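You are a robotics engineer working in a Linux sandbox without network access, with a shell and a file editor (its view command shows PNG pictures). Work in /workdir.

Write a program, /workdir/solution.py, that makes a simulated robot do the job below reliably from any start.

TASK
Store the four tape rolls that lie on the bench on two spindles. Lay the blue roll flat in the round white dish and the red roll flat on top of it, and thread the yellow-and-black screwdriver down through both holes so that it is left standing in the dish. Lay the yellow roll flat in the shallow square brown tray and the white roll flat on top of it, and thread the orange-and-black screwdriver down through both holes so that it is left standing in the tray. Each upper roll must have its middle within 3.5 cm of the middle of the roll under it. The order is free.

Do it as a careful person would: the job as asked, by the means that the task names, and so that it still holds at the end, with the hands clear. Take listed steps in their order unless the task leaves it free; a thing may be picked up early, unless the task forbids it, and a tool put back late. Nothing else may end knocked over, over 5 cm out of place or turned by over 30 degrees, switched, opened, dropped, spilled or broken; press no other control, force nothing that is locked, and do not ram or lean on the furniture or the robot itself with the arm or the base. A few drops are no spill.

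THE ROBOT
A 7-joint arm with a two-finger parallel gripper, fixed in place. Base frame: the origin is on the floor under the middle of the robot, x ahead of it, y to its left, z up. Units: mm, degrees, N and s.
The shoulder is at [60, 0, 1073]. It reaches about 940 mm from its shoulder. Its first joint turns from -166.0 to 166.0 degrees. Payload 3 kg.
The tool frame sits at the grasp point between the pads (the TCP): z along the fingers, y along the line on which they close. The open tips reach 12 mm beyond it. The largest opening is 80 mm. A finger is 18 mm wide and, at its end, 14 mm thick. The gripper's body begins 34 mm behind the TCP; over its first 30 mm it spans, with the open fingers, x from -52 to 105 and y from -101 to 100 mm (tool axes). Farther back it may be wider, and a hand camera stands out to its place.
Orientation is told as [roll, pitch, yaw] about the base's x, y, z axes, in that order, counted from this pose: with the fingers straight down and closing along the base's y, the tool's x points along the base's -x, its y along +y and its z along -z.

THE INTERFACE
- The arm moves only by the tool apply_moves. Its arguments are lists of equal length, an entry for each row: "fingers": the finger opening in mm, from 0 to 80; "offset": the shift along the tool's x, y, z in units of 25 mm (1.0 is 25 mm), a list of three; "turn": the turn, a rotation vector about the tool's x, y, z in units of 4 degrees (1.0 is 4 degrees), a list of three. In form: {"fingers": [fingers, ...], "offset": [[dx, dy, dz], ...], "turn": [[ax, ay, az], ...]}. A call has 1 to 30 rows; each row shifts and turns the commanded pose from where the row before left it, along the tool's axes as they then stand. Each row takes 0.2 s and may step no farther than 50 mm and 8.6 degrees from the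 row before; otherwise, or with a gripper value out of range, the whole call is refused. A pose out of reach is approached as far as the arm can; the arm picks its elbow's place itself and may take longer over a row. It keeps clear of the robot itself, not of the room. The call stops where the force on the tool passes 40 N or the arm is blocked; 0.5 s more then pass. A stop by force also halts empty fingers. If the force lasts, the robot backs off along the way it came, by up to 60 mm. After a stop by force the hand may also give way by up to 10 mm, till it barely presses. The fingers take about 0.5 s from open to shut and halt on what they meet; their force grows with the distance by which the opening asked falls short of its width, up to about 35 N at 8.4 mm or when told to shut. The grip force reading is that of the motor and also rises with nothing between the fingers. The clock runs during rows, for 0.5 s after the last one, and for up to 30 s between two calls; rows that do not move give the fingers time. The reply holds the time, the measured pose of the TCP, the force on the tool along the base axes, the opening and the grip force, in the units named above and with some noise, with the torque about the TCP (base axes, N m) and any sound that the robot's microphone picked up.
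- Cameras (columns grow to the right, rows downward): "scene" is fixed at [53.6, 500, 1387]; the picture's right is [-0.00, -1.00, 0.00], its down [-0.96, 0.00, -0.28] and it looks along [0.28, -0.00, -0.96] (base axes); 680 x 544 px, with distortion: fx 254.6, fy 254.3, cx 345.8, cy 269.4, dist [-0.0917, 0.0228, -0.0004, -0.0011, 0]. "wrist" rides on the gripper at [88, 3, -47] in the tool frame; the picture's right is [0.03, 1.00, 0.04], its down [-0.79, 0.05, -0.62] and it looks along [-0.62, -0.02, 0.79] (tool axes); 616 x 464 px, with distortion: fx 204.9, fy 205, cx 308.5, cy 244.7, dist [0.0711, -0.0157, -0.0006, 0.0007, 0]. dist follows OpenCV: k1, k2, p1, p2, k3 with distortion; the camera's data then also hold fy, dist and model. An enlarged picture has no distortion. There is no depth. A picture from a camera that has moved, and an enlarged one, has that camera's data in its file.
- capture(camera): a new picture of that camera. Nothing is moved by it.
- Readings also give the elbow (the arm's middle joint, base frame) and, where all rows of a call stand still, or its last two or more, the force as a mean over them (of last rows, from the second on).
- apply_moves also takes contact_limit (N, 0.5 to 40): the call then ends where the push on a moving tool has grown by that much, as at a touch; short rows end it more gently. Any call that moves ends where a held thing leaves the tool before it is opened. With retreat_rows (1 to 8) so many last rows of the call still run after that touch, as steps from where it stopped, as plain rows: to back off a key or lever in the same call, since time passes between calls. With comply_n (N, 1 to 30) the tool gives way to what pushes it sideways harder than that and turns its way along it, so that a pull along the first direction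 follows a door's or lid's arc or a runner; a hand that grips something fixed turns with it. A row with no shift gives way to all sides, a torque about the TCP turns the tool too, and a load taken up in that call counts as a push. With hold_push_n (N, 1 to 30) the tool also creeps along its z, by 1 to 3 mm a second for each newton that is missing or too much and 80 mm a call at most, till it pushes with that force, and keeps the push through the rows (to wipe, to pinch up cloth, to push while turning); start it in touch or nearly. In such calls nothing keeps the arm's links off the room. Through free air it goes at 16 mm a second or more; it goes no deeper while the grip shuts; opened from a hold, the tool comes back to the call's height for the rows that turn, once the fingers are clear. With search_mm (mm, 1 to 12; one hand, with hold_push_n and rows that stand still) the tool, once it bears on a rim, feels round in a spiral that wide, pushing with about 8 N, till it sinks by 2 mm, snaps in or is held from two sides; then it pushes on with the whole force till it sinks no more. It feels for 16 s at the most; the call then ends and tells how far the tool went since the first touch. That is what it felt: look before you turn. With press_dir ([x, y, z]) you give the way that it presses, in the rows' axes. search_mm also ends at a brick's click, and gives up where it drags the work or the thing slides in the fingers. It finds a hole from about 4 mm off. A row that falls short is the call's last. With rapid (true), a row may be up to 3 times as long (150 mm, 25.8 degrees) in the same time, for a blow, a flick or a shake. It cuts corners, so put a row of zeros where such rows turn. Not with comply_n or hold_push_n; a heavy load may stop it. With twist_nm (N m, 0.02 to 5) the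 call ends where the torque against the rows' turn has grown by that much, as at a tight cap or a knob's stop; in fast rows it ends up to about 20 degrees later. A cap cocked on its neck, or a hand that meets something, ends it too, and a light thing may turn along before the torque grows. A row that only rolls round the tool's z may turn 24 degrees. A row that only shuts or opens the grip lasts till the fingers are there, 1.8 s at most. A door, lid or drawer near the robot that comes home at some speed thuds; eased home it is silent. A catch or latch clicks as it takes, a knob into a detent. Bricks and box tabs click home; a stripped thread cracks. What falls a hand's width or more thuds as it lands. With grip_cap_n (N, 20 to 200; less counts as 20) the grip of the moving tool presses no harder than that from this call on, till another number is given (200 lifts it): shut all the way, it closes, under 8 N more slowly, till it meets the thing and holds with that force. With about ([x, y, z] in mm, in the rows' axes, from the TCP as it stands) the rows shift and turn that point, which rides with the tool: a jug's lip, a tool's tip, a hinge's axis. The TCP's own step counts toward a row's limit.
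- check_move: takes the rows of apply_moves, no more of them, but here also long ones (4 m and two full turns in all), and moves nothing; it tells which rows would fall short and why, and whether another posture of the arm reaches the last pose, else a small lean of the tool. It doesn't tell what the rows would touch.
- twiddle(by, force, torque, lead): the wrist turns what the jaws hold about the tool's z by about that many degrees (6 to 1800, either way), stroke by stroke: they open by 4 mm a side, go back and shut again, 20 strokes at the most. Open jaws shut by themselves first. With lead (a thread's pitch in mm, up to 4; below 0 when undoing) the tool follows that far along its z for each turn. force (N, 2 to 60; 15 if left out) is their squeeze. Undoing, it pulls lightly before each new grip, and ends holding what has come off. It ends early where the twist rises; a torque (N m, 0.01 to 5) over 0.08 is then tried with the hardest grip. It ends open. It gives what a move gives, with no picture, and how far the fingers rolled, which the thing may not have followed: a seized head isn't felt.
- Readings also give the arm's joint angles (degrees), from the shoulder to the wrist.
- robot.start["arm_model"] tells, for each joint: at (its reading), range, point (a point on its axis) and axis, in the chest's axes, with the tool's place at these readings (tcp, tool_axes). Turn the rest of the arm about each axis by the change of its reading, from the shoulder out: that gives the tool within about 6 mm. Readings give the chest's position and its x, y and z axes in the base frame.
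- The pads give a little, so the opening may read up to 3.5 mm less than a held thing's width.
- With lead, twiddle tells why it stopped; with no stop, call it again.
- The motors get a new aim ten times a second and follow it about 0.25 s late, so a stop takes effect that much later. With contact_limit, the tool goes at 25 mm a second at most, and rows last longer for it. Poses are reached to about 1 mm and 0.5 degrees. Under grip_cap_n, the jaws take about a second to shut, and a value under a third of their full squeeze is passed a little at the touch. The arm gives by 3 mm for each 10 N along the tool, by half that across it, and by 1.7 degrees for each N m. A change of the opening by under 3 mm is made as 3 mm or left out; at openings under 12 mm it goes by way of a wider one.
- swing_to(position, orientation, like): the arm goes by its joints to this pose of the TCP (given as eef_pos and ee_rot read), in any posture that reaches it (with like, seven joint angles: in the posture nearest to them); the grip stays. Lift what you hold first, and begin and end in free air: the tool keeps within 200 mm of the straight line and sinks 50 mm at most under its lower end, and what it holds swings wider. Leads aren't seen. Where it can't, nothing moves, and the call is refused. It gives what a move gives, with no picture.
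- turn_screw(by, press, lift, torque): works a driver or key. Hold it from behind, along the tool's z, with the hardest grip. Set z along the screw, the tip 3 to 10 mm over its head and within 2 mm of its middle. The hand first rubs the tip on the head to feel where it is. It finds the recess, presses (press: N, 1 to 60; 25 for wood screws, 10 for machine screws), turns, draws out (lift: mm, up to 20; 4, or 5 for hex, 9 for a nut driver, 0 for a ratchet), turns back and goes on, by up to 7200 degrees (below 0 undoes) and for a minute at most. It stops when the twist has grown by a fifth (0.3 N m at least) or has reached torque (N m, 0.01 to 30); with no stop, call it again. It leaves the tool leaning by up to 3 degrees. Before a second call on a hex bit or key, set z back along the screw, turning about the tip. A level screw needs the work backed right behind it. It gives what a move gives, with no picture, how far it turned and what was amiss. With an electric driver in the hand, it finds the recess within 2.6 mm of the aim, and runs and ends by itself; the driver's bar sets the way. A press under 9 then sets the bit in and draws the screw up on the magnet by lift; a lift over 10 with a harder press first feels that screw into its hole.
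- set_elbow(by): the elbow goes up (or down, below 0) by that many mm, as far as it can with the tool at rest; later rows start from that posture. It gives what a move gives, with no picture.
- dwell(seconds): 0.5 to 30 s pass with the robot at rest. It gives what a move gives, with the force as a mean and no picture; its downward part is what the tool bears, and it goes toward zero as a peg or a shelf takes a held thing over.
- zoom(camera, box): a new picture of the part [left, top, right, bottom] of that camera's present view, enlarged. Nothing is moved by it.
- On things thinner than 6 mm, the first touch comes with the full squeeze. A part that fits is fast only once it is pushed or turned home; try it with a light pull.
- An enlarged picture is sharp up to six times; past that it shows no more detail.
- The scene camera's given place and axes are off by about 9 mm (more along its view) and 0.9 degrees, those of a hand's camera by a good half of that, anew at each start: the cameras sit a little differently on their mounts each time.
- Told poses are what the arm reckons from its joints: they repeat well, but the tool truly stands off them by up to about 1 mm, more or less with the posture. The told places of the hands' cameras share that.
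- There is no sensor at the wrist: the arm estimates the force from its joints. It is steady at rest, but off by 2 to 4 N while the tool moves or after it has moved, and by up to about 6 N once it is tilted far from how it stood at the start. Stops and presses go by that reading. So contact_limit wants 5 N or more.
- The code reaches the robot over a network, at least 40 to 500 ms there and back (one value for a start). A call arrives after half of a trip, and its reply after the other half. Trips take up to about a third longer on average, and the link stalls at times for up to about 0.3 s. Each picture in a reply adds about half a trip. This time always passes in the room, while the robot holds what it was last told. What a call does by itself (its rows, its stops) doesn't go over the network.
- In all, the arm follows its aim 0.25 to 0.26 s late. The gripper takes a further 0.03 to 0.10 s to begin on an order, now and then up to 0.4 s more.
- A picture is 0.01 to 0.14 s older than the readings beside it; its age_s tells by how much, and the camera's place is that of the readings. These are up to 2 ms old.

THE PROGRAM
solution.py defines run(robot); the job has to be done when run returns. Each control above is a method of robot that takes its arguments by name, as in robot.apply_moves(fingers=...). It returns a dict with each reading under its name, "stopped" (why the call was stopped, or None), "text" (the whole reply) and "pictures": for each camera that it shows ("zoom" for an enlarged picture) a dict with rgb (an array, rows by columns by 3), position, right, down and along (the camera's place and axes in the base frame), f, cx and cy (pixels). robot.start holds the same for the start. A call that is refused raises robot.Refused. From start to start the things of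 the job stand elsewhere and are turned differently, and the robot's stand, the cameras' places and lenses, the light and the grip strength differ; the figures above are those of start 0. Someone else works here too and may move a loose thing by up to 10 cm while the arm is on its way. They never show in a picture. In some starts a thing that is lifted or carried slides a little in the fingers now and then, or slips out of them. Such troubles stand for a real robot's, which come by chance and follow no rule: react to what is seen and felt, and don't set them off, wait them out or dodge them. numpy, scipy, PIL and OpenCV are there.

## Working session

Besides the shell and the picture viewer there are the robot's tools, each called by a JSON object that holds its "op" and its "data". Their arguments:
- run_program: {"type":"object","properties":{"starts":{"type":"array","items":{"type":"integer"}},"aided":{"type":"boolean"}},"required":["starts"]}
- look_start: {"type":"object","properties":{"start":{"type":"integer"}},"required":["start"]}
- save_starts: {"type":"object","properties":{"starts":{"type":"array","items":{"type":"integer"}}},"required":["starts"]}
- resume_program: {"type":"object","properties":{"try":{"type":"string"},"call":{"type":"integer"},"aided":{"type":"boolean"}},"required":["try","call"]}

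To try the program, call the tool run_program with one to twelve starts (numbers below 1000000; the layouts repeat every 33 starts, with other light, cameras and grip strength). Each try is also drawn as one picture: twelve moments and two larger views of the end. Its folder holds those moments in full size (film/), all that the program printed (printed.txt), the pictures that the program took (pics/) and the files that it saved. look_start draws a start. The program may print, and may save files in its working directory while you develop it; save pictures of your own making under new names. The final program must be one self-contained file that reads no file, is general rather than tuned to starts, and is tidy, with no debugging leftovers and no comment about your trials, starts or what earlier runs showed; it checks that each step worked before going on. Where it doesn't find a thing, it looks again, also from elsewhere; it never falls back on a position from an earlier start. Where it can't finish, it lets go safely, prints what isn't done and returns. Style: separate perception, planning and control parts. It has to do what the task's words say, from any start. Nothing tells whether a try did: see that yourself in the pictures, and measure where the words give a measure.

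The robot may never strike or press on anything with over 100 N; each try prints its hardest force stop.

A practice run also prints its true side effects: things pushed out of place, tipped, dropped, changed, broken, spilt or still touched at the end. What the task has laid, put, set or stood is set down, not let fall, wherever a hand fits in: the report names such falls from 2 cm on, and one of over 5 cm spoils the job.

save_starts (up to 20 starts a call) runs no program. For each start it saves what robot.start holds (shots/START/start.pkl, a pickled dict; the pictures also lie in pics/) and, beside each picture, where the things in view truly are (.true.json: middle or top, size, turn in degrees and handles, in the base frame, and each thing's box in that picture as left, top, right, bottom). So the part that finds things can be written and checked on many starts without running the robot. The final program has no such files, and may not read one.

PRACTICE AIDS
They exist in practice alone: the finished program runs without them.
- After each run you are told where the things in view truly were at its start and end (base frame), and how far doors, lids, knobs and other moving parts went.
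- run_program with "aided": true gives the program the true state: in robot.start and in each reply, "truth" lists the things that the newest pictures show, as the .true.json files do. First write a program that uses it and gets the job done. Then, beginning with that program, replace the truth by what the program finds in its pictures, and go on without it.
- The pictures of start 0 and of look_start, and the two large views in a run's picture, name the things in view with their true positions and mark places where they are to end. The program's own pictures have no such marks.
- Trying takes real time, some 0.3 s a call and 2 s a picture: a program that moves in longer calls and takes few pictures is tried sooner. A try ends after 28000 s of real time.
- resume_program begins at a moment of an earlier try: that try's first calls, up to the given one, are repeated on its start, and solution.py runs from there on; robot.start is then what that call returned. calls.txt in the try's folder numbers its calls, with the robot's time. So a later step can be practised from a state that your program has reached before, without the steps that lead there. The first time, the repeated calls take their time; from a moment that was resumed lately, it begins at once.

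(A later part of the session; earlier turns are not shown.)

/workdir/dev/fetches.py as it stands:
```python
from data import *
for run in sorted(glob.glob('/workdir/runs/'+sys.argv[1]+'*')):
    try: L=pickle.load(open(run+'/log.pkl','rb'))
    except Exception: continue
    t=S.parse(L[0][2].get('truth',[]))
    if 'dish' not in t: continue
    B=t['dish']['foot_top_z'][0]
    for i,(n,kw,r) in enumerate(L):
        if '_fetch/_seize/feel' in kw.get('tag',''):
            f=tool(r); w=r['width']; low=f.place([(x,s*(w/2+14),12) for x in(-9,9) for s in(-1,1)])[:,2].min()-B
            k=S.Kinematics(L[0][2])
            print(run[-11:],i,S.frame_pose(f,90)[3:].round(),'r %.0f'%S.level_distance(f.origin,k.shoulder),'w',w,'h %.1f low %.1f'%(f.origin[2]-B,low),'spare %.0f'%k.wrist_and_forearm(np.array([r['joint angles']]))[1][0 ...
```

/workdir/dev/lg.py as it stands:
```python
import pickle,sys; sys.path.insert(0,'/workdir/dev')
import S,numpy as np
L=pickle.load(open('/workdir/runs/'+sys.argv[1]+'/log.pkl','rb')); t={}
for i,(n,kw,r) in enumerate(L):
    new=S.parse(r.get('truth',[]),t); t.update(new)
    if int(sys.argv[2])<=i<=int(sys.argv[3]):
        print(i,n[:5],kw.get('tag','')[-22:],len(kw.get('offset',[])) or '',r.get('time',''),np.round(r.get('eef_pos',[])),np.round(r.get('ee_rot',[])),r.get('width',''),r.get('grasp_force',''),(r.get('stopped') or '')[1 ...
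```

{"op": "run_program", "data": {"starts": [50,70,71,101], "aided": true}}

```text
start 50: the program ran to its end; ended at 430 s after 187 calls; force stops 0; side effects: none; picture: runs/027_start50/film.png
truly, at the start (base frame, mm): parcel tape roll middle [609.0, 315.0, 848.0], turned 37.0 degrees; trinket dish middle [579.0, 501.0, 836.0], turned -124.0 degrees; parcel tape roll middle [781.0, 233.0, 848.0], turned 1.0 degrees; flat screwdriver middle [188.0, 757.0, 840.0], turned -137.0 degrees; trinket dish top [579.0, 501.0, 832.0], turned -124.0 degrees; parcel tape roll middle [206.0, 662.0, 848.0], turned -43.0 degrees; brown tray top [385.0, 556.0, 828.0], turned 50.0 degrees; parcel tape roll middle [738.0, 450.0, 848.0], turned -130.0 degrees; cross screwdriver middle [89.0, 864.0, 840.0], turned -173.0 degrees; tray middle [385.0, 556.0, 839.0], turned 50.0 degrees
truly, at the end (base frame, mm): parcel tape roll middle [578.0, 501.0, 872.0], turned 94.0 degrees; trinket dish middle [579.0, 501.0, 836.0], turned -124.0 degrees; parcel tape roll middle [579.0, 502.0, 920.0], turned 10.0 degrees; flat screwdriver middle [598.0, 505.0, 939.0], turned -167.0 degrees; parcel tape roll middle [382.0, 555.0, 852.0], turned -32.0 degrees; brown tray top [385.0, 556.0, 828.0], turned 50.0 degrees; parcel tape roll middle [388.0, 561.0, 900.0], turned -88.0 degrees; cross screwdriver middle [415.0, 550.0, 927.0], turned 166.0 degrees; tray middle [385.0, 556.0, 839.0], turned 50.0 degrees
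truly, parts that move: order carton left flap turns from 0 (shut) to 170 (open) degrees: 112.9 at the start, 112.9 to 112.9 on the way, 112.9 at the end; order carton front flap turns from 0 (shut) to 170 (open) degrees: 161.3 at the start, 161.3 to 161.3 on the way, 161.3 at the end; order carton back flap turns from 0 (shut) to 170 (open) degrees: 118.2 at the start, 118.2 to 118.2 on the way, 118.2 at the end; postal scale tare button slides from 0 (shut) to 3 (open) mm: -0 at the start, -0 to -0 on the way, -0 at the end; barcode scanner power switch turns from -10 (shut) to 10 (open) degrees: -10 at the start, -10 to -10 on the way, -10 at the end; postal scale power switch turns from -10 (shut) to 10 (open) degrees: -10 at the start, -10 to -10 on the way, -10 at the end
Setback: the fingers have missed the orange screwdriver.
Both spindles are complete.

start 70: the program ran to its end; ended at 327 s after 172 calls; force stops 0; side effects: none; picture: runs/027_start70/film.png
truly, at the start (base frame, mm): parcel tape roll middle [655.0, 231.0, 848.0], turned -118.0 degrees; trinket dish middle [647.0, 408.0, 836.0], turned -131.0 degrees; parcel tape roll middle [851.0, 90.0, 848.0], turned 19.0 degrees; flat screwdriver middle [278.0, 711.0, 839.0], turned -130.0 degrees; trinket dish top [647.0, 408.0, 832.0], turned -131.0 degrees; parcel tape roll middle [345.0, 574.0, 848.0], turned -39.0 degrees; brown tray top [502.0, 515.0, 827.0], turned -135.0 degrees; parcel tape roll middle [796.0, 286.0, 848.0], turned 30.0 degrees; cross screwdriver middle [205.0, 868.0, 839.0], turned 173.0 degrees; tray middle [502.0, 515.0, 839.0], turned -135.0 degrees
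truly, at the end (base frame, mm): parcel tape roll middle [647.0, 408.0, 872.0], turned -84.0 degrees; trinket dish middle [647.0, 408.0, 836.0], turned -131.0 degrees; parcel tape roll middle [648.0, 407.0, 920.0], turned 48.0 degrees; flat screwdriver middle [667.0, 410.0, 938.0], turned -170.0 degrees; parcel tape roll middle [502.0, 516.0, 852.0], turned -66.0 degrees; parcel tape roll middle [506.0, 513.0, 900.0], turned 30.0 degrees; cross screwdriver middle [528.0, 493.0, 929.0], turned 141.0 degrees; tray middle [502.0, 515.0, 839.0], turned -135.0 degrees
truly, parts that move: order carton front flap turns from 0 (shut) to 170 (open) degrees: 162.5 at the start, 162.5 to 162.5 on the way, 162.5 at the end; order carton right flap turns from 0 (shut) to 170 (open) degrees: 124.4 at the start, 124.4 to 124.4 on the way, 124.4 at the end; order carton left flap turns from 0 (shut) to 170 (open) degrees: 132.6 at the start, 132.6 to 132.6 on the way, 132.6 at the end; barcode scanner power switch turns from -10 (shut) to 10 (open) degrees: -10 at the start, -10 to -10 on the way, -10 at the end; postal scale tare button slides from 0 (shut) to 3 (open) mm: -0 at the start, -0 to -0 on the way, -0 at the end; postal scale power switch turns from -10 (shut) to 10 (open) degrees: -10 at the start, -10 to -10 on the way, -10 at the end
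Both spindles are complete.

start 71: the program ran to its end; ended at 309 s after 159 calls; force stops 0; side effects: none; picture: runs/027_start71/film.png
truly, at the start (base frame, mm): parcel tape roll middle [593.0, -352.0, 846.0], turned 157.0 degrees; trinket dish middle [750.0, -215.0, 834.0], turned -7.0 degrees; parcel tape roll middle [567.0, -528.0, 846.0], turned -172.0 degrees; flat screwdriver middle [722.0, 237.0, 837.0], turned 169.0 degrees; trinket dish top [750.0, -215.0, 830.0], turned -7.0 degrees; parcel tape roll middle [650.0, 123.0, 846.0], turned 67.0 degrees; brown tray top [727.0, -58.0, 825.0], turned 170.0 degrees; parcel tape roll middle [780.0, -380.0, 846.0], turned -163.0 degrees; cross screwdriver middle [727.0, 359.0, 837.0], turned -44.0 degrees
truly, at the end (base frame, mm): parcel tape roll middle [750.0, -214.0, 870.0], turned 174.0 degrees; trinket dish middle [750.0, -215.0, 834.0], turned -7.0 degrees; parcel tape roll middle [750.0, -215.0, 918.0], turned -85.0 degrees; flat screwdriver middle [753.0, -234.0, 936.0], turned 103.0 degrees; parcel tape roll middle [727.0, -58.0, 850.0], turned 53.0 degrees; parcel tape roll middle [727.0, -58.0, 898.0], turned -156.0 degrees; cross screwdriver middle [742.0, -32.0, 927.0], turned -119.0 degrees; tray middle [727.0, -58.0, 837.0], turned 170.0 degrees
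truly, parts that move: order carton front flap turns from 0 (shut) to 170 (open) degrees: 139.1 at the start, 139.1 to 139.1 on the way, 139.1 at the end; order carton right flap turns from 0 (shut) to 170 (open) degrees: 136 at the start, 136 to 136 on the way, 136 at the end; barcode scanner power switch turns from -10 (shut) to 10 (open) degrees: -10 at the start, -10 to -10 on the way, -10 at the end; order carton left flap turns from 0 (shut) to 170 (open) degrees: 129.2 at the start, 129.2 to 129.2 on the way, 129.2 at the end; postal scale tare button slides from 0 (shut) to 3 (open) mm: -0 at the start, -0 to -0 on the way, -0 at the end; postal scale power switch turns from -10 (shut) to 10 (open) degrees: -10 at the start, -10 to -10 on the way, -10 at the end; label printer print button slides from 0 (shut) to 3 (open) mm: -0 at the start, -0 to -0 on the way, -0 at the end
Both spindles are complete.

start 101: the program ran to its end; ended at 348 s after 176 calls; force stops 0; side effects: none; picture: runs/027_start101/film.png
truly, at the start (base frame, mm): parcel tape roll middle [608.0, 258.0, 847.0], turned 35.0 degrees; trinket dish middle [641.0, 453.0, 835.0], turned 82.0 degrees; parcel tape roll middle [791.0, 116.0, 847.0], turned -127.0 degrees; flat screwdriver middle [262.0, 716.0, 838.0], turned -137.0 degrees; trinket dish top [641.0, 453.0, 831.0], turned 82.0 degrees; parcel tape roll middle [347.0, 619.0, 847.0], turned 112.0 degrees; brown tray top [491.0, 539.0, 826.0], turned -124.0 degrees; parcel tape roll middle [773.0, 364.0, 847.0], turned 123.0 degrees; cross screwdriver middle [187.0, 891.0, 838.0], turned 146.0 degrees
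truly, at the end (base frame, mm): parcel tape roll middle [640.0, 453.0, 871.0], turned 138.0 degrees; trinket dish middle [641.0, 453.0, 835.0], turned 82.0 degrees; parcel tape roll middle [640.0, 453.0, 919.0], turned 176.0 degrees; flat screwdriver middle [640.0, 431.0, 936.0], turned 109.0 degrees; parcel tape roll middle [491.0, 539.0, 851.0], turned 153.0 degrees; parcel tape roll middle [493.0, 538.0, 899.0], turned 120.0 degrees; cross screwdriver middle [515.0, 518.0, 927.0], turned 139.0 degrees; order carton front flap middle [765.0, 473.0, 982.0], turned to 126.6 degrees (shut 0.0, open 170.0); tray middle [491.0, 539.0, 838.0], turned -124.0 degrees
truly, parts that move: order carton front flap turns from 0 (shut) to 170 (open) degrees: 126.6 at the start, 126.6 to 126.6 on the way, 126.6 at the end; order carton left flap turns from 0 (shut) to 170 (open) degrees: 114.2 at the start, 114.2 to 114.2 on the way, 114.2 at the end; barcode scanner power switch turns from -10 (shut) to 10 (open) degrees: -10 at the start, -10 to -10 on the way, -10 at the end; order carton right flap turns from 0 (shut) to 170 (open) degrees: 160.7 at the start, 160.7 to 160.7 on the way, 160.7 at the end; postal scale tare button slides from 0 (shut) to 3 (open) mm: -0 at the start, -0 to -0 on the way, -0 at the end; postal scale power switch turns from -10 (shut) to 10 (open) degrees: -10 at the start, -10 to -10 on the way, -10 at the end; order carton back flap turns from 0 (shut) to 170 (open) degrees: 156.9 at the start, 156.9 to 156.9 on the way, 156.9 at the end
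Both spindles are complete.
```

```bash
cd /workdir && dev/py dev/sm.py 027 | cut -c1-150 | grep -v "COST\|_tug/feel\|_set_down/feel"; dev/py dev/fetches.py 027; grep -v "travel\| again" runs/027_start50/dev.txt | sed -n '/STEP orange screwdriver 1/,/plan shift/p' | cut -c1-140;  grep -v "travel\| again" runs/027_start50/dev.txt | sed -n '/STEP yellow roll 1/,/STEP red/p' | cut -c1-190 | grep -v plan
```

```text
027_start50 calls 187 marks 22 dB 1.6 off [1, 1, 3, 8] tilt 76 69
     133 stopped _pick_up_driver/_fetch/_seize/feel/_call stopped in row 10: the force on the tool changed by as mu
     134 SETBACK the fingers have missed the orange screwdriver [ 66. 798. 917.   6.  21.  -2.]
     144 stopped _pick_up_driver/_fetch/_seize/feel/_call stopped in row 10: the force on the tool changed by as mu
     NONE 152:so 181:white
     ERR 132:so=8 140:so=5 143:so=9
027_start70 calls 172 marks 24 dB 1.6 off [0, 1, 1, 5] tilt 76 74
     137 stopped _pick_up_driver/_fetch/_seize/feel/_call stopped in row 9: the force on the tool changed by as muc
027_start71 calls 159 marks 25 dB -0.5 off [1, 1, 0, 0] tilt 76 74
027_start101 calls 176 marks 22 dB -1.9 off [1, 0, 0, 2] tilt 88 74
     142 stopped _pick_up_driver/_fetch/_seize/feel/_call stopped in row 10: the force on the tool changed by as mu
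     ERR 64:yellow=16 114:red=93
27_start101 142 [-33.  18.  13.] r 865 w 45.0 h 23.1 low -1.4 spare 8 [0. 1. 2.] True -> 31.8
027_start50 133 [ 6. 21. -2.] r 856 w 17.0 h 20.7 low 1.0 spare 18 [-0.  1.  0.] True -> 17.0
027_start50 144 [ 7. 21. -2.] r 856 w 16.8 h 20.5 low 1.0 spare 16 [0. 1. 0.] True -> 4.8
027_start70 137 [174. -24.   2.] r 877 w 17.2 h 21.9 low 1.5 spare 3 [ 1. -2.  1.] True -> 5.0
128 STEP orange screwdriver 1
128  plan grip the orange screwdriver cost inf ok 0/30 [151. 873. 842. 188.   0.   2.] cpu 38
128  plan reach the orange screwdriver cost 191 ok 182/520 [ 74. 860. 842.   8.  21.  -2.] cpu 38
130  seen orange screwdriver 0.68 0.83 [187. 875. 845.] err [-3.6 -1.2  3.8] tip [-3.2 -0.6 -3.8]
132  seen orange screwdriver 0.39 0.52 [182. 873. 845.] err [-7.8 -2.9  3.8] tip [-7.5 -0.9 -3.8]
133 stopped _pick_up_driver/_fetch/_seize/feel/_call stopped in row 10: the force on the tool changed by as much as was asked; the commanded
134 SETBACK the fingers have missed the orange screwdriver [ 66. 798. 917.   6.  21.  -2.]
135 STEP orange screwdriver 2
135  plan grip the orange screwdriver cost inf ok 0/30 [146. 869. 844. 186.   0.   5.] cpu 40
135  plan reach the orange screwdriver cost 202 ok 196/520 [160. 868. 849.   6.  24.  -5.] cpu 40
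137  seen orange screwdriver 0.71 0.86 [188. 877. 842.] err [-1.9 -0.   1.6] tip [-1.5 -3.3  1.6]
138  seen orange screwdriver 0.72 0.86 [189. 877. 842.] err [-1.6 -0.2  1.6] tip [-1.2 -3.2  1.6]
138  plan reach the orange screwdriver cost 183 ok 191/520 [ 75. 859. 842.   8.  21.  -2.] cpu 41
140  seen orange screwdriver 0.67 0.84 [185. 874. 846.] err [-5.2 -2.1  4.9] tip [-4.9 -2.4 -0.6]
141  seen orange screwdriver 0.61 0.83 [185. 875. 846.] err [-4.8 -1.6  4.9] tip [-4.5 -2.1 -0.6]
143  seen orange screwdriver 0.43 0.55 [181. 875. 846.] err [-8.7 -1.6  4.9] tip [-8.1 -3.6 -0.6]
144 stopped _pick_up_driver/_fetch/_seize/feel/_call stopped in row 10: the force on the tool changed by as much as was asked; the commanded
145  plan shift the orange screwdriver cost 53 ok 73/117 [145. 704. 851.   7.  21.  -2.] cpu 43
54 STEP yellow roll 1
56  seen yellow roll 0.92 0.94 [206. 662. 826.] err [-0.2 -0.3  1.6] tilt 0.0/0
58  seen yellow roll 0.85 0.79 [206. 662. 826.] err [ 0.2 -0.2  1.6] tilt 0.0/0
62  held yellow roll 0.88 0.92 [ 0.8 43.2 33.8] [ 0.1 43.3 33.5] err [-0.3  0.3  1.2] tilt 1.1/0 | was err [-0.2  0.   0.9] tilt 0.4/0
64  held yellow roll 0.86 0.91 [ 0.1 43.3 33.5] [ 0.7 42.5 34.6] err [-0.4  0.   0.8] tilt 0.6/1 | was err [-1.3  0.3  1.9] tilt 0.3/1
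64  seen brown tray 0.78 0.50 [384. 556. 826.] err [-0.6 -0.2  1.6] tilt 0.0/0
67 down False [-1.1 -0.1  0.7 -0.2 -0.2  0.2]
70  seen yellow roll 0.91 0.94 [383. 556. 829.] err [-0.1 -0.2  1.1] tilt 0.0/0
70 STEP white roll 1
72  seen white roll 0.96 0.84 [738. 451. 826.] err [-0.   0.7  1.6] tilt 0.0/0
74  seen white roll 0.83 0.77 [738. 450. 826.] err [0.3 0.2 1.6] tilt 0.0/0
78  held white roll 0.78 0.94 [-13.  -43.9  31. ] [-11.5 -43.   31.8] err [-15.7  -3.4  78.2] tilt 0.3/0 | was err [-17.7  -3.   78.3] tilt 0.5/0
80  held white roll 0.88 0.94 [-11.5 -43.   31.8] [-11.8 -42.8  32.3] err [0.1 0.  0.8] tilt 0.3/1 | was err [-0.   0.2  1.4] tilt 0.3/1
80  seen yellow roll 0.97 0.71 [382. 555. 829.] err [-0.6 -0.6  1.1] tilt 0.0/0
83 down False [-0.3  0.1  0.5  0.  -0.   0.2]
86  seen white roll 0.97 0.84 [382. 556. 877.] err [-0.3  0.6  1.1] tilt 0.0/0
86 STEP red roll 1
```

```bash
cd /workdir && grep -v "travel" runs/027_start50/dev.txt | sed -n '/plan shift/,$p' | cut -c1-140 | grep -v "plan\|END"| head -32; dev/py dev/lg.py 027_start50 160 178 so white | cut -c1-190 | grep -v captu
```

```text
148 stopped _pick_up_driver/_fetch/_set_down/feel/_call stopped in row 6: the force on the tool changed by as much as was asked; the command
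149 down True [ 0.5  0.8  2.3  0.  -0.1 -0.1]
152  again orange screwdriver 0.41 0.72 7.9 best None
152  seen orange screwdriver NONE
154  seen orange screwdriver 0.55 1.00 [267. 722. 842.] err [-1.9 -0.2  1.6] tip [-1.6 -2.5  1.6]
156  again orange screwdriver 0.62 1.0 1.5 best 0.63 1.00
156  seen orange screwdriver 0.63 1.00 [268. 721. 842.] err [-0.7 -0.1  1.6] tip [-0.7  0.2  1.6]
158  again orange screwdriver 0.67 1.0 0.8 best 0.67 1.00
158  seen orange screwdriver 0.67 1.00 [269. 721. 842.] err [ 0.1 -0.1  1.6] tip [-0.1  1.3  1.6]
162  butt orange screwdriver 0.63 -0.2
164  butt orange screwdriver 0.65 0.2
164  again white roll 0.96 1.0 0.2 best 0.95 1.00
164  seen white roll 0.95 1.00 [382. 555. 877.] err [-0.2  0.3  1.1] tilt 0.0/0
166  butt orange screwdriver 0.59 0.1
168 stopped _thread/feel/_call stopped in row 12: the force on the tool changed by as much as was asked; the commanded po
169 down [ 1.   0.2  0.4  0.1 -0.2  0.4]
176  again white roll 0.61 0.74 8.8 best 0.63 0.74
176  seen white roll 0.63 0.74 [388. 562. 877.] err [0.  0.5 1.1] tilt 0.0/0
177  again white roll 0.6 0.74 0.1 best 0.61 0.74
177  seen white roll 0.61 0.74 [388. 562. 877.] err [0.  0.6 1.1] tilt 0.0/0
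178  again orange screwdriver 0.47 1.0 9.3 best 0.79 1.00
178  seen orange screwdriver 0.79 1.00 [ 449.  542. 1023.] err [-1.4 -0.6  0.9] tip [ 9.8 -8.7 -3.6]
179  again orange screwdriver 0.6 1.0 3.1 best 0.79 1.00
179  seen orange screwdriver 0.79 1.00 [ 449.  542. 1023.] err [-1.4 -0.6  0.9] tip [ 9.8 -8.7 -3.6]
181  again white roll 0.39 1.0 0.2 best None
181  seen white roll NONE
183  seen white roll 0.63 1.00 [388. 562. 877.] err [0.  0.6 1.1] tilt 0.0/0
184  again orange screwdriver 0.62 1.0 3.1 best 0.76 1.00
184  seen orange screwdriver 0.76 1.00 [ 453.  543. 1021.] err [ 1.1  1.3 -1.4] tip [ 5.7 -4.  -3.5]
186  again red roll 0.41 1.0 0.4 best 0.59 1.00
186  seen red roll 0.59 1.00 [580. 502. 894.] err [ 1.4  0.4 -2.2] tilt 2.0/0
186  again yellow screwdriver 0.65 1.0 3.4 best 0.79 0.99
160 apply k_up/_seize/grip/_call 3 364.7 [232. 718. 843.] [   0.    2. -174.] 32.4 43.1  (167, 711, 840, -174, 0) (382, 555, 900, -77, 0) 
161 apply er/_pick_up/feel/_call 19 369.5 [229. 717. 936.] [   0.    2. -174.] 32.4 42.6  (164, 710, 933, -174, 0) (382, 555, 900, -77, 0) 
163 apply _thread/_call 15 375.4 [ 215.  672. 1056.] [  0.  50. 145.] 32.4 42.8  (180, 696, 1006, 146, 48) (382, 555, 900, -77, 0) 
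165 apply _thread/_call 11 380.8 [ 390.  555. 1125.] [  6.  86. 176.] 32.4 41.9  (386, 554, 1060, 179, 84) (382, 555, 900, -77, 0) 
167 apply _thread/feel/_call 24 387.3 [ 401.  553. 1011.] [ -2.  86. 168.] 32.4 42.8  (397, 553, 946, 174, 84) (382, 555, 900, -77, 0) 
168 apply _thread/feel/_call 17 390.7 [401. 553. 996.] [ -2.  86. 168.] 32.4 43.5 row 12: the force on the tool chan (397, 553, 931, 174, 84) (382, 555, 900, -77, 0) 
169 dwell _thread/feel/_call  392.2 [401. 553. 996.] [ -2.  86. 168.] 32.4 42.9  (397, 553, 931, 174, 84) (382, 555, 900, -77, 0) 
170 apply _thread/_call 8 394.7 [429. 548. 993.] [ -0.  76. 170.] 32.4 43.3  (413, 550, 929, 172, 74) (388, 561, 900, -88, 0) 
171 apply ead/_let_go/grip/_call 3 397.3 [429. 548. 993.] [ -0.  76. 170.] 43.6 0.0  (415, 550, 927, 166, 69) (388, 561, 900, -88, 0) 
172 apply _thread/grip/_call 3 399.1 [429. 548. 993.] [ -0.  76. 170.] 61.6 0.0  (415, 550, 927, 166, 69) (388, 561, 900, -88, 0) 
173 apply _thread/_call 9 401.8 [ 388.  554. 1086.] [ -0.  76. 170.] 61.6 0.1  (415, 550, 927, 166, 69) (388, 561, 900, -88, 0) 
174 apply _thread/_inspect/_call 30 409.1 [ 366.  442. 1132.] [ -0. -15.  69.] 0.0 33.3  (415, 550, 927, 166, 69) (388, 561, 900, -88, 0) 
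175 apply _thread/_inspect/_call 2 410.6 [ 407.  498. 1132.] [  0. -15.  69.] 0.0 33.7  (415, 550, 927, 166, 69) (388, 561, 900, -88, 0) 
```

```bash
cd /workdir && ls && ls src dev && wc -l src/* && cat dev/final.sh
```

```text
__pycache__
dev
pics
runs
shots
solution.py
src
start0
view
dev:
S.py
S_old.py
aided_job.py
build.sh
carry.py
carton.py
clouds.py
collect1.py
data.py
e1.py
e2.py
e3.py
e4.py
e_common.py
ed.py
exp.sh
fetches.py
final.sh
flapm.py
flaps.py
flapt.py
lean.py
lg.py
lib0.py
moved.py
ortho.py
ov.py
ov.txt
pics.py
py
sheet.py
slides.py
sm.py
spy.py
t1.py
t_cal.py
t_drv.py
t_far.py
t_fit.py
t_held.py
t_ik.py
t_lay.py
t_paint.py
t_plan.py
t_search.py
t_slid.py
t_st2.py
t_stereo.py
t_tug.py
t_wb.py
tail.py
top.py
truth.py

src:
a_head.py
b1_view.py
b2_shapes.py
b3_search.py
b4_scene.py
c_kin.py
d_plan.py
e_ctrl.py
f_job.py
  160 src/a_head.py
  120 src/b1_view.py
  194 src/b2_shapes.py
   88 src/b3_search.py
  274 src/b4_scene.py
   72 src/c_kin.py
  433 src/d_plan.py
  118 src/e_ctrl.py
  395 src/f_job.py
 1854 total
cd /workdir; cat src/a_head.py src/b*_*.py src/c_kin.py src/d_plan.py src/e_ctrl.py src/f_job.py | grep -v '#DEV' > solution.py; python -m py_compile solution.py; wc -l solution.py; grep -n 'note\b\|note_seen\|note_plan\|note_held\|traceback\|rate.last' solution.py; awk 'length>120{print FILENAME": "FNR" "length}' solution.py
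```

```bash
cd /workdir && cat src/f_job.py
```

```text
# ======================================================================================
# The job
# ======================================================================================

STATION_SPACING = 29.0      # in azimuth, between the places from which the bench is surveyed
CALIBRATION_VIEWS = ((-70, 0, 20), (10, 0, -25), (95, 0, -22), (170, 25, 0))    # yaw, pitch, roll
ORDER = ("blue roll", "yellow roll", "white roll", "red roll", *DRIVERS)   # the taller stack is finished last
MOST_ATTEMPTS = 10          # for each thing


class Observer:
    """Takes the hand camera to where it sees what the job needs to know."""

    def __init__(self, arm, scene, planner):
        self.arm, self.scene, self.planner = arm, scene, planner
        self.azimuth = planner.kinematics.azimuth
        azimuths = self.azimuth(arm.pose) + STATION_SPACING * np.arange(-9, 10)
        self.stations = list(azimuths[np.abs(azimuths) < 140])
        self.blind_spots = []       # poses from which a thing was not seen although it was there, with its name

    def travel(self, pose):
        self.arm.move(*self.planner.route(pose))

    def view(self):
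        """A new view; it also tells how the load lies in the fingers, and leaves out what that hides."""
        shot = self.arm.shot()
        if self.arm.load:
            name, held = self.arm.load
            between_fingers = self.scene.view(Shot(shot.picture, shot.screens[:1]))
            if name in ROLLS:
                self.arm.load = Load(name, refit_held_roll(name, held, self.arm.frame, between_fingers))
            elif driver_has_slid(name, held, self.arm.frame, between_fingers):
                raise Slid(f"the {name} has slid in the fingers")
            shot.screens.append(outline(name, self.arm.frame @ self.arm.load.frame))
        return self.scene.view(shot)

    def straighten_arm(self):
        if self.arm.twisted():
            with suppress(Setback):
                self.travel(self.planner.rest_pose())
                self.arm.untwist()

    # ---- at the beginning ----

    def survey(self):
        """Finds the bench, the things and the tall obstacles, and calibrates the camera."""
        self.arm.opening = 0.0
        series = self._visit_stations()
        if not self.scene.things:
            raise Setback("none of the things is to be seen")
        self.straighten_arm()
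        self.scene.calibrate([shots[0] for shots in series] + self._slanted_shots())
        self.scene.take_stock(series)

    def _visit_stations(self):
        """A series of shots from each station that is near a thing; from further ones while any is missing."""
        waiting, series, first = list(self.stations), [], self.azimuth(self.arm.pose)
        while waiting:
            found = np.array([self.azimuth(middle_of(*thing)) for thing in self.scene.things.items()] or [first])
            near = [station for station in waiting if np.abs(found - station).min() < 0.7 * STATION_SPACING]
            if not near and len(self.scene.things) == len(THINGS):
                break
            station = min(near or waiting,
                          key=lambda station: abs(station - (self.azimuth(self.arm.pose) if near else found.mean())))
            waiting.remove(station)
            with suppress(Setback):
                series.append([self._shot_from(pose) for pose in self.planner.station(station)])
                self.scene.add_station(series[-1])
        return series

    def _slanted_shots(self):
        middles = np.array([middle_of(*thing) for thing in self.scene.things.items() if thing[0] in ROUND_THINGS])
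        if not len(middles):
            return []
        target = min(middles, key=lambda middle: np.linalg.norm(middles - middle, axis=1).mean()
                     + level_distance(middle, self.planner.kinematics.shoulder))
        shots = []
        for yaw, pitch, roll in CALIBRATION_VIEWS:
            with suppress(Setback):
                yaws = self.azimuth(target) + yaw + np.array([0, -15, 15, -30, 30])
                shots.append(self._shot_from(self.planner.viewpoint(target, 220, yaws, [pitch], roll, limit=150)))
        return shots

    def _shot_from(self, pose):
        self.travel(pose)
        return self.arm.shot()

    # ---- during the work ----

    def look_at(self, target, yaws=None):
        if self.arm.load and self.arm.load.name in DRIVERS:
            self.travel(self.planner.viewpoint(target, 240, yaws, (50, 30, 10)))
        else:
            self.travel(self.planner.viewpoint(target, 170, yaws, (-15, -5, 5)))
        return self.view()

    def find(self, name):
        """Searches for a thing that isn't where it was: round that place, then all over the bench."""
        self.scene.forget(name)
        place = self.arm.pose[:3]
        if self.scene.last_seen[name]:
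            place = np.append(middle_of(name, self.scene.last_seen[name])[:2], self.scene.bench + 100)
            for turned in (-40, 40, 120):
                with suppress(Setback):
                    view = self.look_at(place, self.azimuth(place) + turned + np.array([0, -15, 15]))
                    if self.scene.update(name, view, radius=200.0):
                        return
        for station in sorted(self.stations, key=lambda station: abs(station - self.azimuth(place)))[:6]:
            with suppress(Setback):
                self.travel(self.planner.station(station)[0])
                view = self.view()
                if self.scene.update(name, view, ahead_of(view), SURVEY_RADIUS):
                    return
        raise Setback(f"the {name} is nowhere to be seen")

    def watch(self, name, view=None):
        """Looks at a thing until it is seen at rest; returns whether it is still where it was."""
        first = self.scene.things[name]
        for _ in range(8):
            before = self.scene.things[name]
            if not self.scene.update(name, view or self.view()):
                return self._is_only_hidden(name)
            if displacement(name, before, self.scene.things[name]) < 6:
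                break
            view = None
        return displacement(name, first, self.scene.things[name]) < 6

    def _is_only_hidden(self, name):
        """Whether this is a known blind spot for the thing; if not, the thing is searched for."""
        pose, expected = self.arm.pose, self.scene.things[name]
        if any(other == name and np.abs(pose - spot).max() < 12 for spot, other in self.blind_spots):
            return True
        self.find(name)
        if displacement(name, expected, self.scene.things[name]) < 6:
            self.blind_spots.append((pose, name))
        return False


class Job:
    """Brings one thing after the other to its place, and looks to see that it is there."""

    def __init__(self, robot):
        self.arm = Arm(robot)
        self.scene = Scene(robot.start["pictures"]["scene"]["position"], self.arm.pose[2] - 200)
        self.planner = Planner(Kinematics(robot.start), self.scene, self.arm)
        self.observer = Observer(self.arm, self.scene, self.planner)
        self.attempts = Counter()

    def run(self):
        self.observer.survey()
        while name := self._next() or self._next_after_inspection():
            self.attempts[name] += 1
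            note('STEP', name, self.attempts[name])  #DEV
            self._attempt(self._bring, name)

    def finish(self):
        """Leaves the hand empty and clear; returns the things that are not in their places."""
        for step in (self._put_aside, self._lower_and_let_go):
            if self.arm.load:
                self._attempt(step)
        self._attempt(self._stand_back)
        return [name for name in ORDER if not self.scene.in_place(name)]

    def _next(self):
        for name in ORDER:
            ready = BELOW[name] not in BELOW or self.scene.in_place(BELOW[name])
            if ready and not self.scene.in_place(name) and self.attempts[name] < MOST_ATTEMPTS:
                return name
        return None

    def _next_after_inspection(self):
        for spindle in reversed(SPINDLES):
            self._attempt(self._inspect, spindle)
        return self._next()

    def _attempt(self, step, *arguments):
        try:
            step(*arguments)
        except Slipped as slip:
            print(f"Setback: {slip}.")
            note('SLIP', slip)  #DEV
            self.scene.forget(slip.name, slip.frame)
        except Slid as slide:
            print(f"Setback: {slide}.")
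            note('SLIP', slide)  #DEV
        except Setback as setback:
            print(f"Setback: {setback}.")
            note('SETBACK', setback, self.arm.pose.round())  #DEV
            if step != self._back_off:
                self._attempt(self._back_off)

    def _back_off(self):
        if self.arm.pose[2] < self.scene.bench + 330:
            outward = heading(self.observer.azimuth(self.arm.pose))
            self.arm.feel(shifted(self.arm.pose, 50 * UP - 10 * outward), force=10)

    def _stand_back(self):
        self.observer.travel(self.planner.station(self.observer.azimuth(self.arm.pose))[0])

    def _inspect(self, spindle):
        """Looks at what can be seen of a spindle: its top roll and its screwdriver."""
        stack = [name for name in spindle[:3] if self.scene.in_place(name)]
        if stack and not self.arm.load:
            self.arm.opening = 0.0
            target, view = middle_of(stack[-1], self.scene.things[stack[-1]]) + 20 * UP, None
            if self.scene.in_place(spindle.driver):
                driver = self.scene.things[spindle.driver]
                target = driver.place([60, 0, 0])
                with suppress(OutOfReach):              # best not from where its butt points
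                    view = self.observer.look_at(target, bearing(-driver.axes[:, 0]) + np.arange(-80, 81, 20))
            view = view or self.observer.look_at(target)
            for name in (stack[-1], spindle.driver):
                if self.scene.in_place(name) and not self.observer.watch(name, view):
                    view = None

    def _bring(self, name):
        self.observer.blind_spots.clear()
        if self.arm.load:
            self._put_aside()
        for needed in (BELOW[name], name):
            if needed not in self.scene.things:
                self.observer.find(needed)
        if self.scene.in_place(name):
            return
        for other in dict.fromkeys(self.scene.lying_on(name) + self.scene.lying_on(BELOW[name])):
            if other != name:
                self._clear_away(other)
        if name in ROLLS:
            self._pick_up_roll(name)
            self._lay(name)
        else:
            self._pick_up_driver(name)
            self._thread(name)

    # ---- taking ----

    def _pick_up(self, name, plan):
        self.observer.straighten_arm()
        way_out = self._seize(name, plan)
        axis = (self.arm.frame @ self.arm.load.frame).axes[:, 0]
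        if name in DRIVERS and dip(axis) > 35:
            way_out = [shifted(self.arm.pose, -140 * axis)]
        if self.arm.feel(*way_out, force=12):
            raise Setback(f"the {name} has caught on something")

    def _pick_up_roll(self, name):
        """If there is no good grip on the roll where it lies, it is first drawn into the open."""
        for limit in (350, 450) if self.scene.on_bench(name) else ():
            with suppress(OutOfReach):
                self._pick_up(name, partial(self.planner.roll_grip, limit=limit))
                return
            with suppress(OutOfReach):
                self._tug(name)
        self._pick_up(name, self.planner.roll_grip)

    def _pick_up_driver(self, name):
        if not self.scene.on_bench(name) and self.scene.berths[DRIVERS]:
            self._clear_away(name)
        try:
            self._pick_up(name, self.planner.driver_grip)
        except OutOfReach:
            self._fetch(name)
            self._pick_up(name, self.planner.driver_grip)

    def _clear_away(self, name):
        self._pick_up(name, self.planner.roll_grip if name in ROLLS else self.planner.driver_fetch)
        self._put_aside()

    def _approach(self, name, plan, shut=False):
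        """Goes to just over a thing, following it if it moves; returns the plan's poses for where it lies then."""
        things = self.scene.things
        for _ in range(6):
            planned, poses = things[name], plan(name)
            self.arm.opening = 0.0 if shut else grip_sizes(name, planned.local(poses[-1, :3])[0])[1]
            self.observer.travel(poses[0])
            if self.observer.watch(name):
                self.arm.move(corrected(poses[1], name, planned, things[name]), stride=20)
                if self.observer.watch(name):
                    return [corrected(pose, name, planned, things[name]) for pose in poses]
        raise Setback(f"the {name} does not stay where it is")

    def _tug(self, name):
        _, above, hooked, pulled, raised = self._approach(name, self.planner.roll_tug, shut=True)
        self.arm.feel(above, hooked, stride=4, force=9)
        if np.linalg.norm(self.arm.pose[:3] - hooked[:3]) > 4:
            self.arm.move(above, stride=18)
            raise Setback(f"the fingers have missed the hole of the {name}")
        self.arm.feel(pulled, force=10)
        self.scene.things[name] = Frame((self.arm.pose[:3] - hooked[:3]) * [0.9, 0.9, 0]) @ self.scene.things[name]
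        self.arm.move(self.arm.pose + raised - pulled, stride=10)

    def _seize(self, name, plan):
        """Comes down on a thing and closes the fingers on it; returns the way back."""
        arm, things = self.arm, self.scene.things
        look, above, grip = self._approach(name, plan)
        thickness, opening = grip_sizes(name, things[name].local(grip[:3])[0])
        arm.feel(above, grip, stride=4)
        if np.linalg.norm(arm.pose[:3] - grip[:3]) < 4:
            arm.grip(0.0)
            if abs(arm.width - thickness) < thickness / 4 + 2.5:
                arm.load = Load(name, arm.frame.inverse() @ things[name])
                self.scene.take(name)
                return above, look
            note('width', arm.width)  #DEV
            arm.grip(opening)
        arm.move(above, look, stride=18)
        raise Setback(f"the fingers have missed the {name}")

    def _fetch(self, name):
        """Shifts a screwdriver to where it can be gripped for threading."""
        self._seize(name, self.planner.driver_fetch)
        self.arm.feel(*self.planner.driver_shift(), force=10)
        self._set_down(shifted(self.arm.pose, -8 * UP))

    # ---- leaving ----

    def _let_go(self):
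        (name, held), self.arm.load = self.arm.load, None
        self.scene.things[name] = self.arm.frame @ held
        self.arm.grip(self.arm.width + 11)

    def _lay(self, name):
        self.observer.view()
        for _ in range(6):
            self._check_below(name)
            look, over, planned = self.planner.laying()
            self.observer.travel(look)
            if self.observer.watch(BELOW[name]):
                break
        else:
            raise Setback(f"the {BELOW[name]} does not stay where it is")
        arm = self.arm
        pose = self.planner.flat_pose(Frame(self.scene.seat(name)), arm.pose[3])
        arm.move(pose + over - planned, stride=12)
        if arm.feel(shifted(pose, 8 * UP)):
            raise Setback(f"something is in the way of the {name}")
        self._set_down(pose)

    def _check_below(self, name):
        if not self.scene.in_place(BELOW[name]):
            raise Setback(f"the {BELOW[name]} is no longer in its place")

    def _put_aside(self):
        over, lying_there = self.planner.putting_aside()
        self.observer.travel(over)
        touched = self.arm.feel(shifted(lying_there, 18 * UP))
        self._set_down(self.arm.pose if touched else lying_there)

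    def _set_down(self, pose):
        """Goes the last few millimetres, lets go, withdraws and sees how the thing lies."""
        arm, name = self.arm, self.arm.load.name
        touched = arm.feel(shifted(pose, 0.3 * UP), stride=1.5, force=5)
        note('down', touched, (arm.pose - pose).round(1))  #DEV
        self._let_go()
        arm.move(*self.planner.withdrawal(name), stride=20)
        self.observer.watch(name)

    def _lower_and_let_go(self):
        self.arm.feel(shifted(self.arm.pose, (self.scene.bench - self.arm.pose[2]) * UP), force=6)
        self._let_go()
        self.arm.move(shifted(self.arm.pose, -60 * self.arm.frame.axes[:, 2]), stride=15)

    def _thread(self, name):
        self.observer.view()
        for _ in range(6):
            self._check_below(name)
            yaws = self.planner.threading()[0, 3] + np.arange(-75, 46, 15)
            if self.observer.watch(BELOW[name], self.observer.look_at(self.scene.bore(name)[1], yaws)):
                break
        else:
            raise Setback(f"the {BELOW[name]} does not stay where it is")
        arm = self.arm
        over, standing, leant, *away = self.planner.threading()
        self.observer.travel(over)
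        self.observer.view()
        if arm.feel(shifted(standing, 14 * UP)) or not arm.feel(shifted(standing, -10 * UP), stride=1.5, force=5):
            arm.move(over, stride=15)
            raise Setback(f"the {name} has missed the floor under the holes")
        note('down', (arm.pose - standing).round(1))  #DEV
        arm.move(shifted(leant, (arm.pose[2] - standing[2] - 0.8) * UP), stride=4)     # the tip stays on the floor
        self._let_go()
        arm.grip(DRIVER_RELEASE)
        arm.move(*away, stride=15)
        self._inspect(SPINDLE_OF[name])


def run(robot):
    job = Job(robot)
    try:
        job.run()
    except Exception as error:      # whatever it is, the hand is still to be emptied and taken clear
        print(f"The job cannot go on: {error}.")
        note(traceback.format_exc())  #DEV
    missing = job.finish()
    print("Not in place: " + ", ".join(missing) + "." if missing else "Both spindles are complete.")
```

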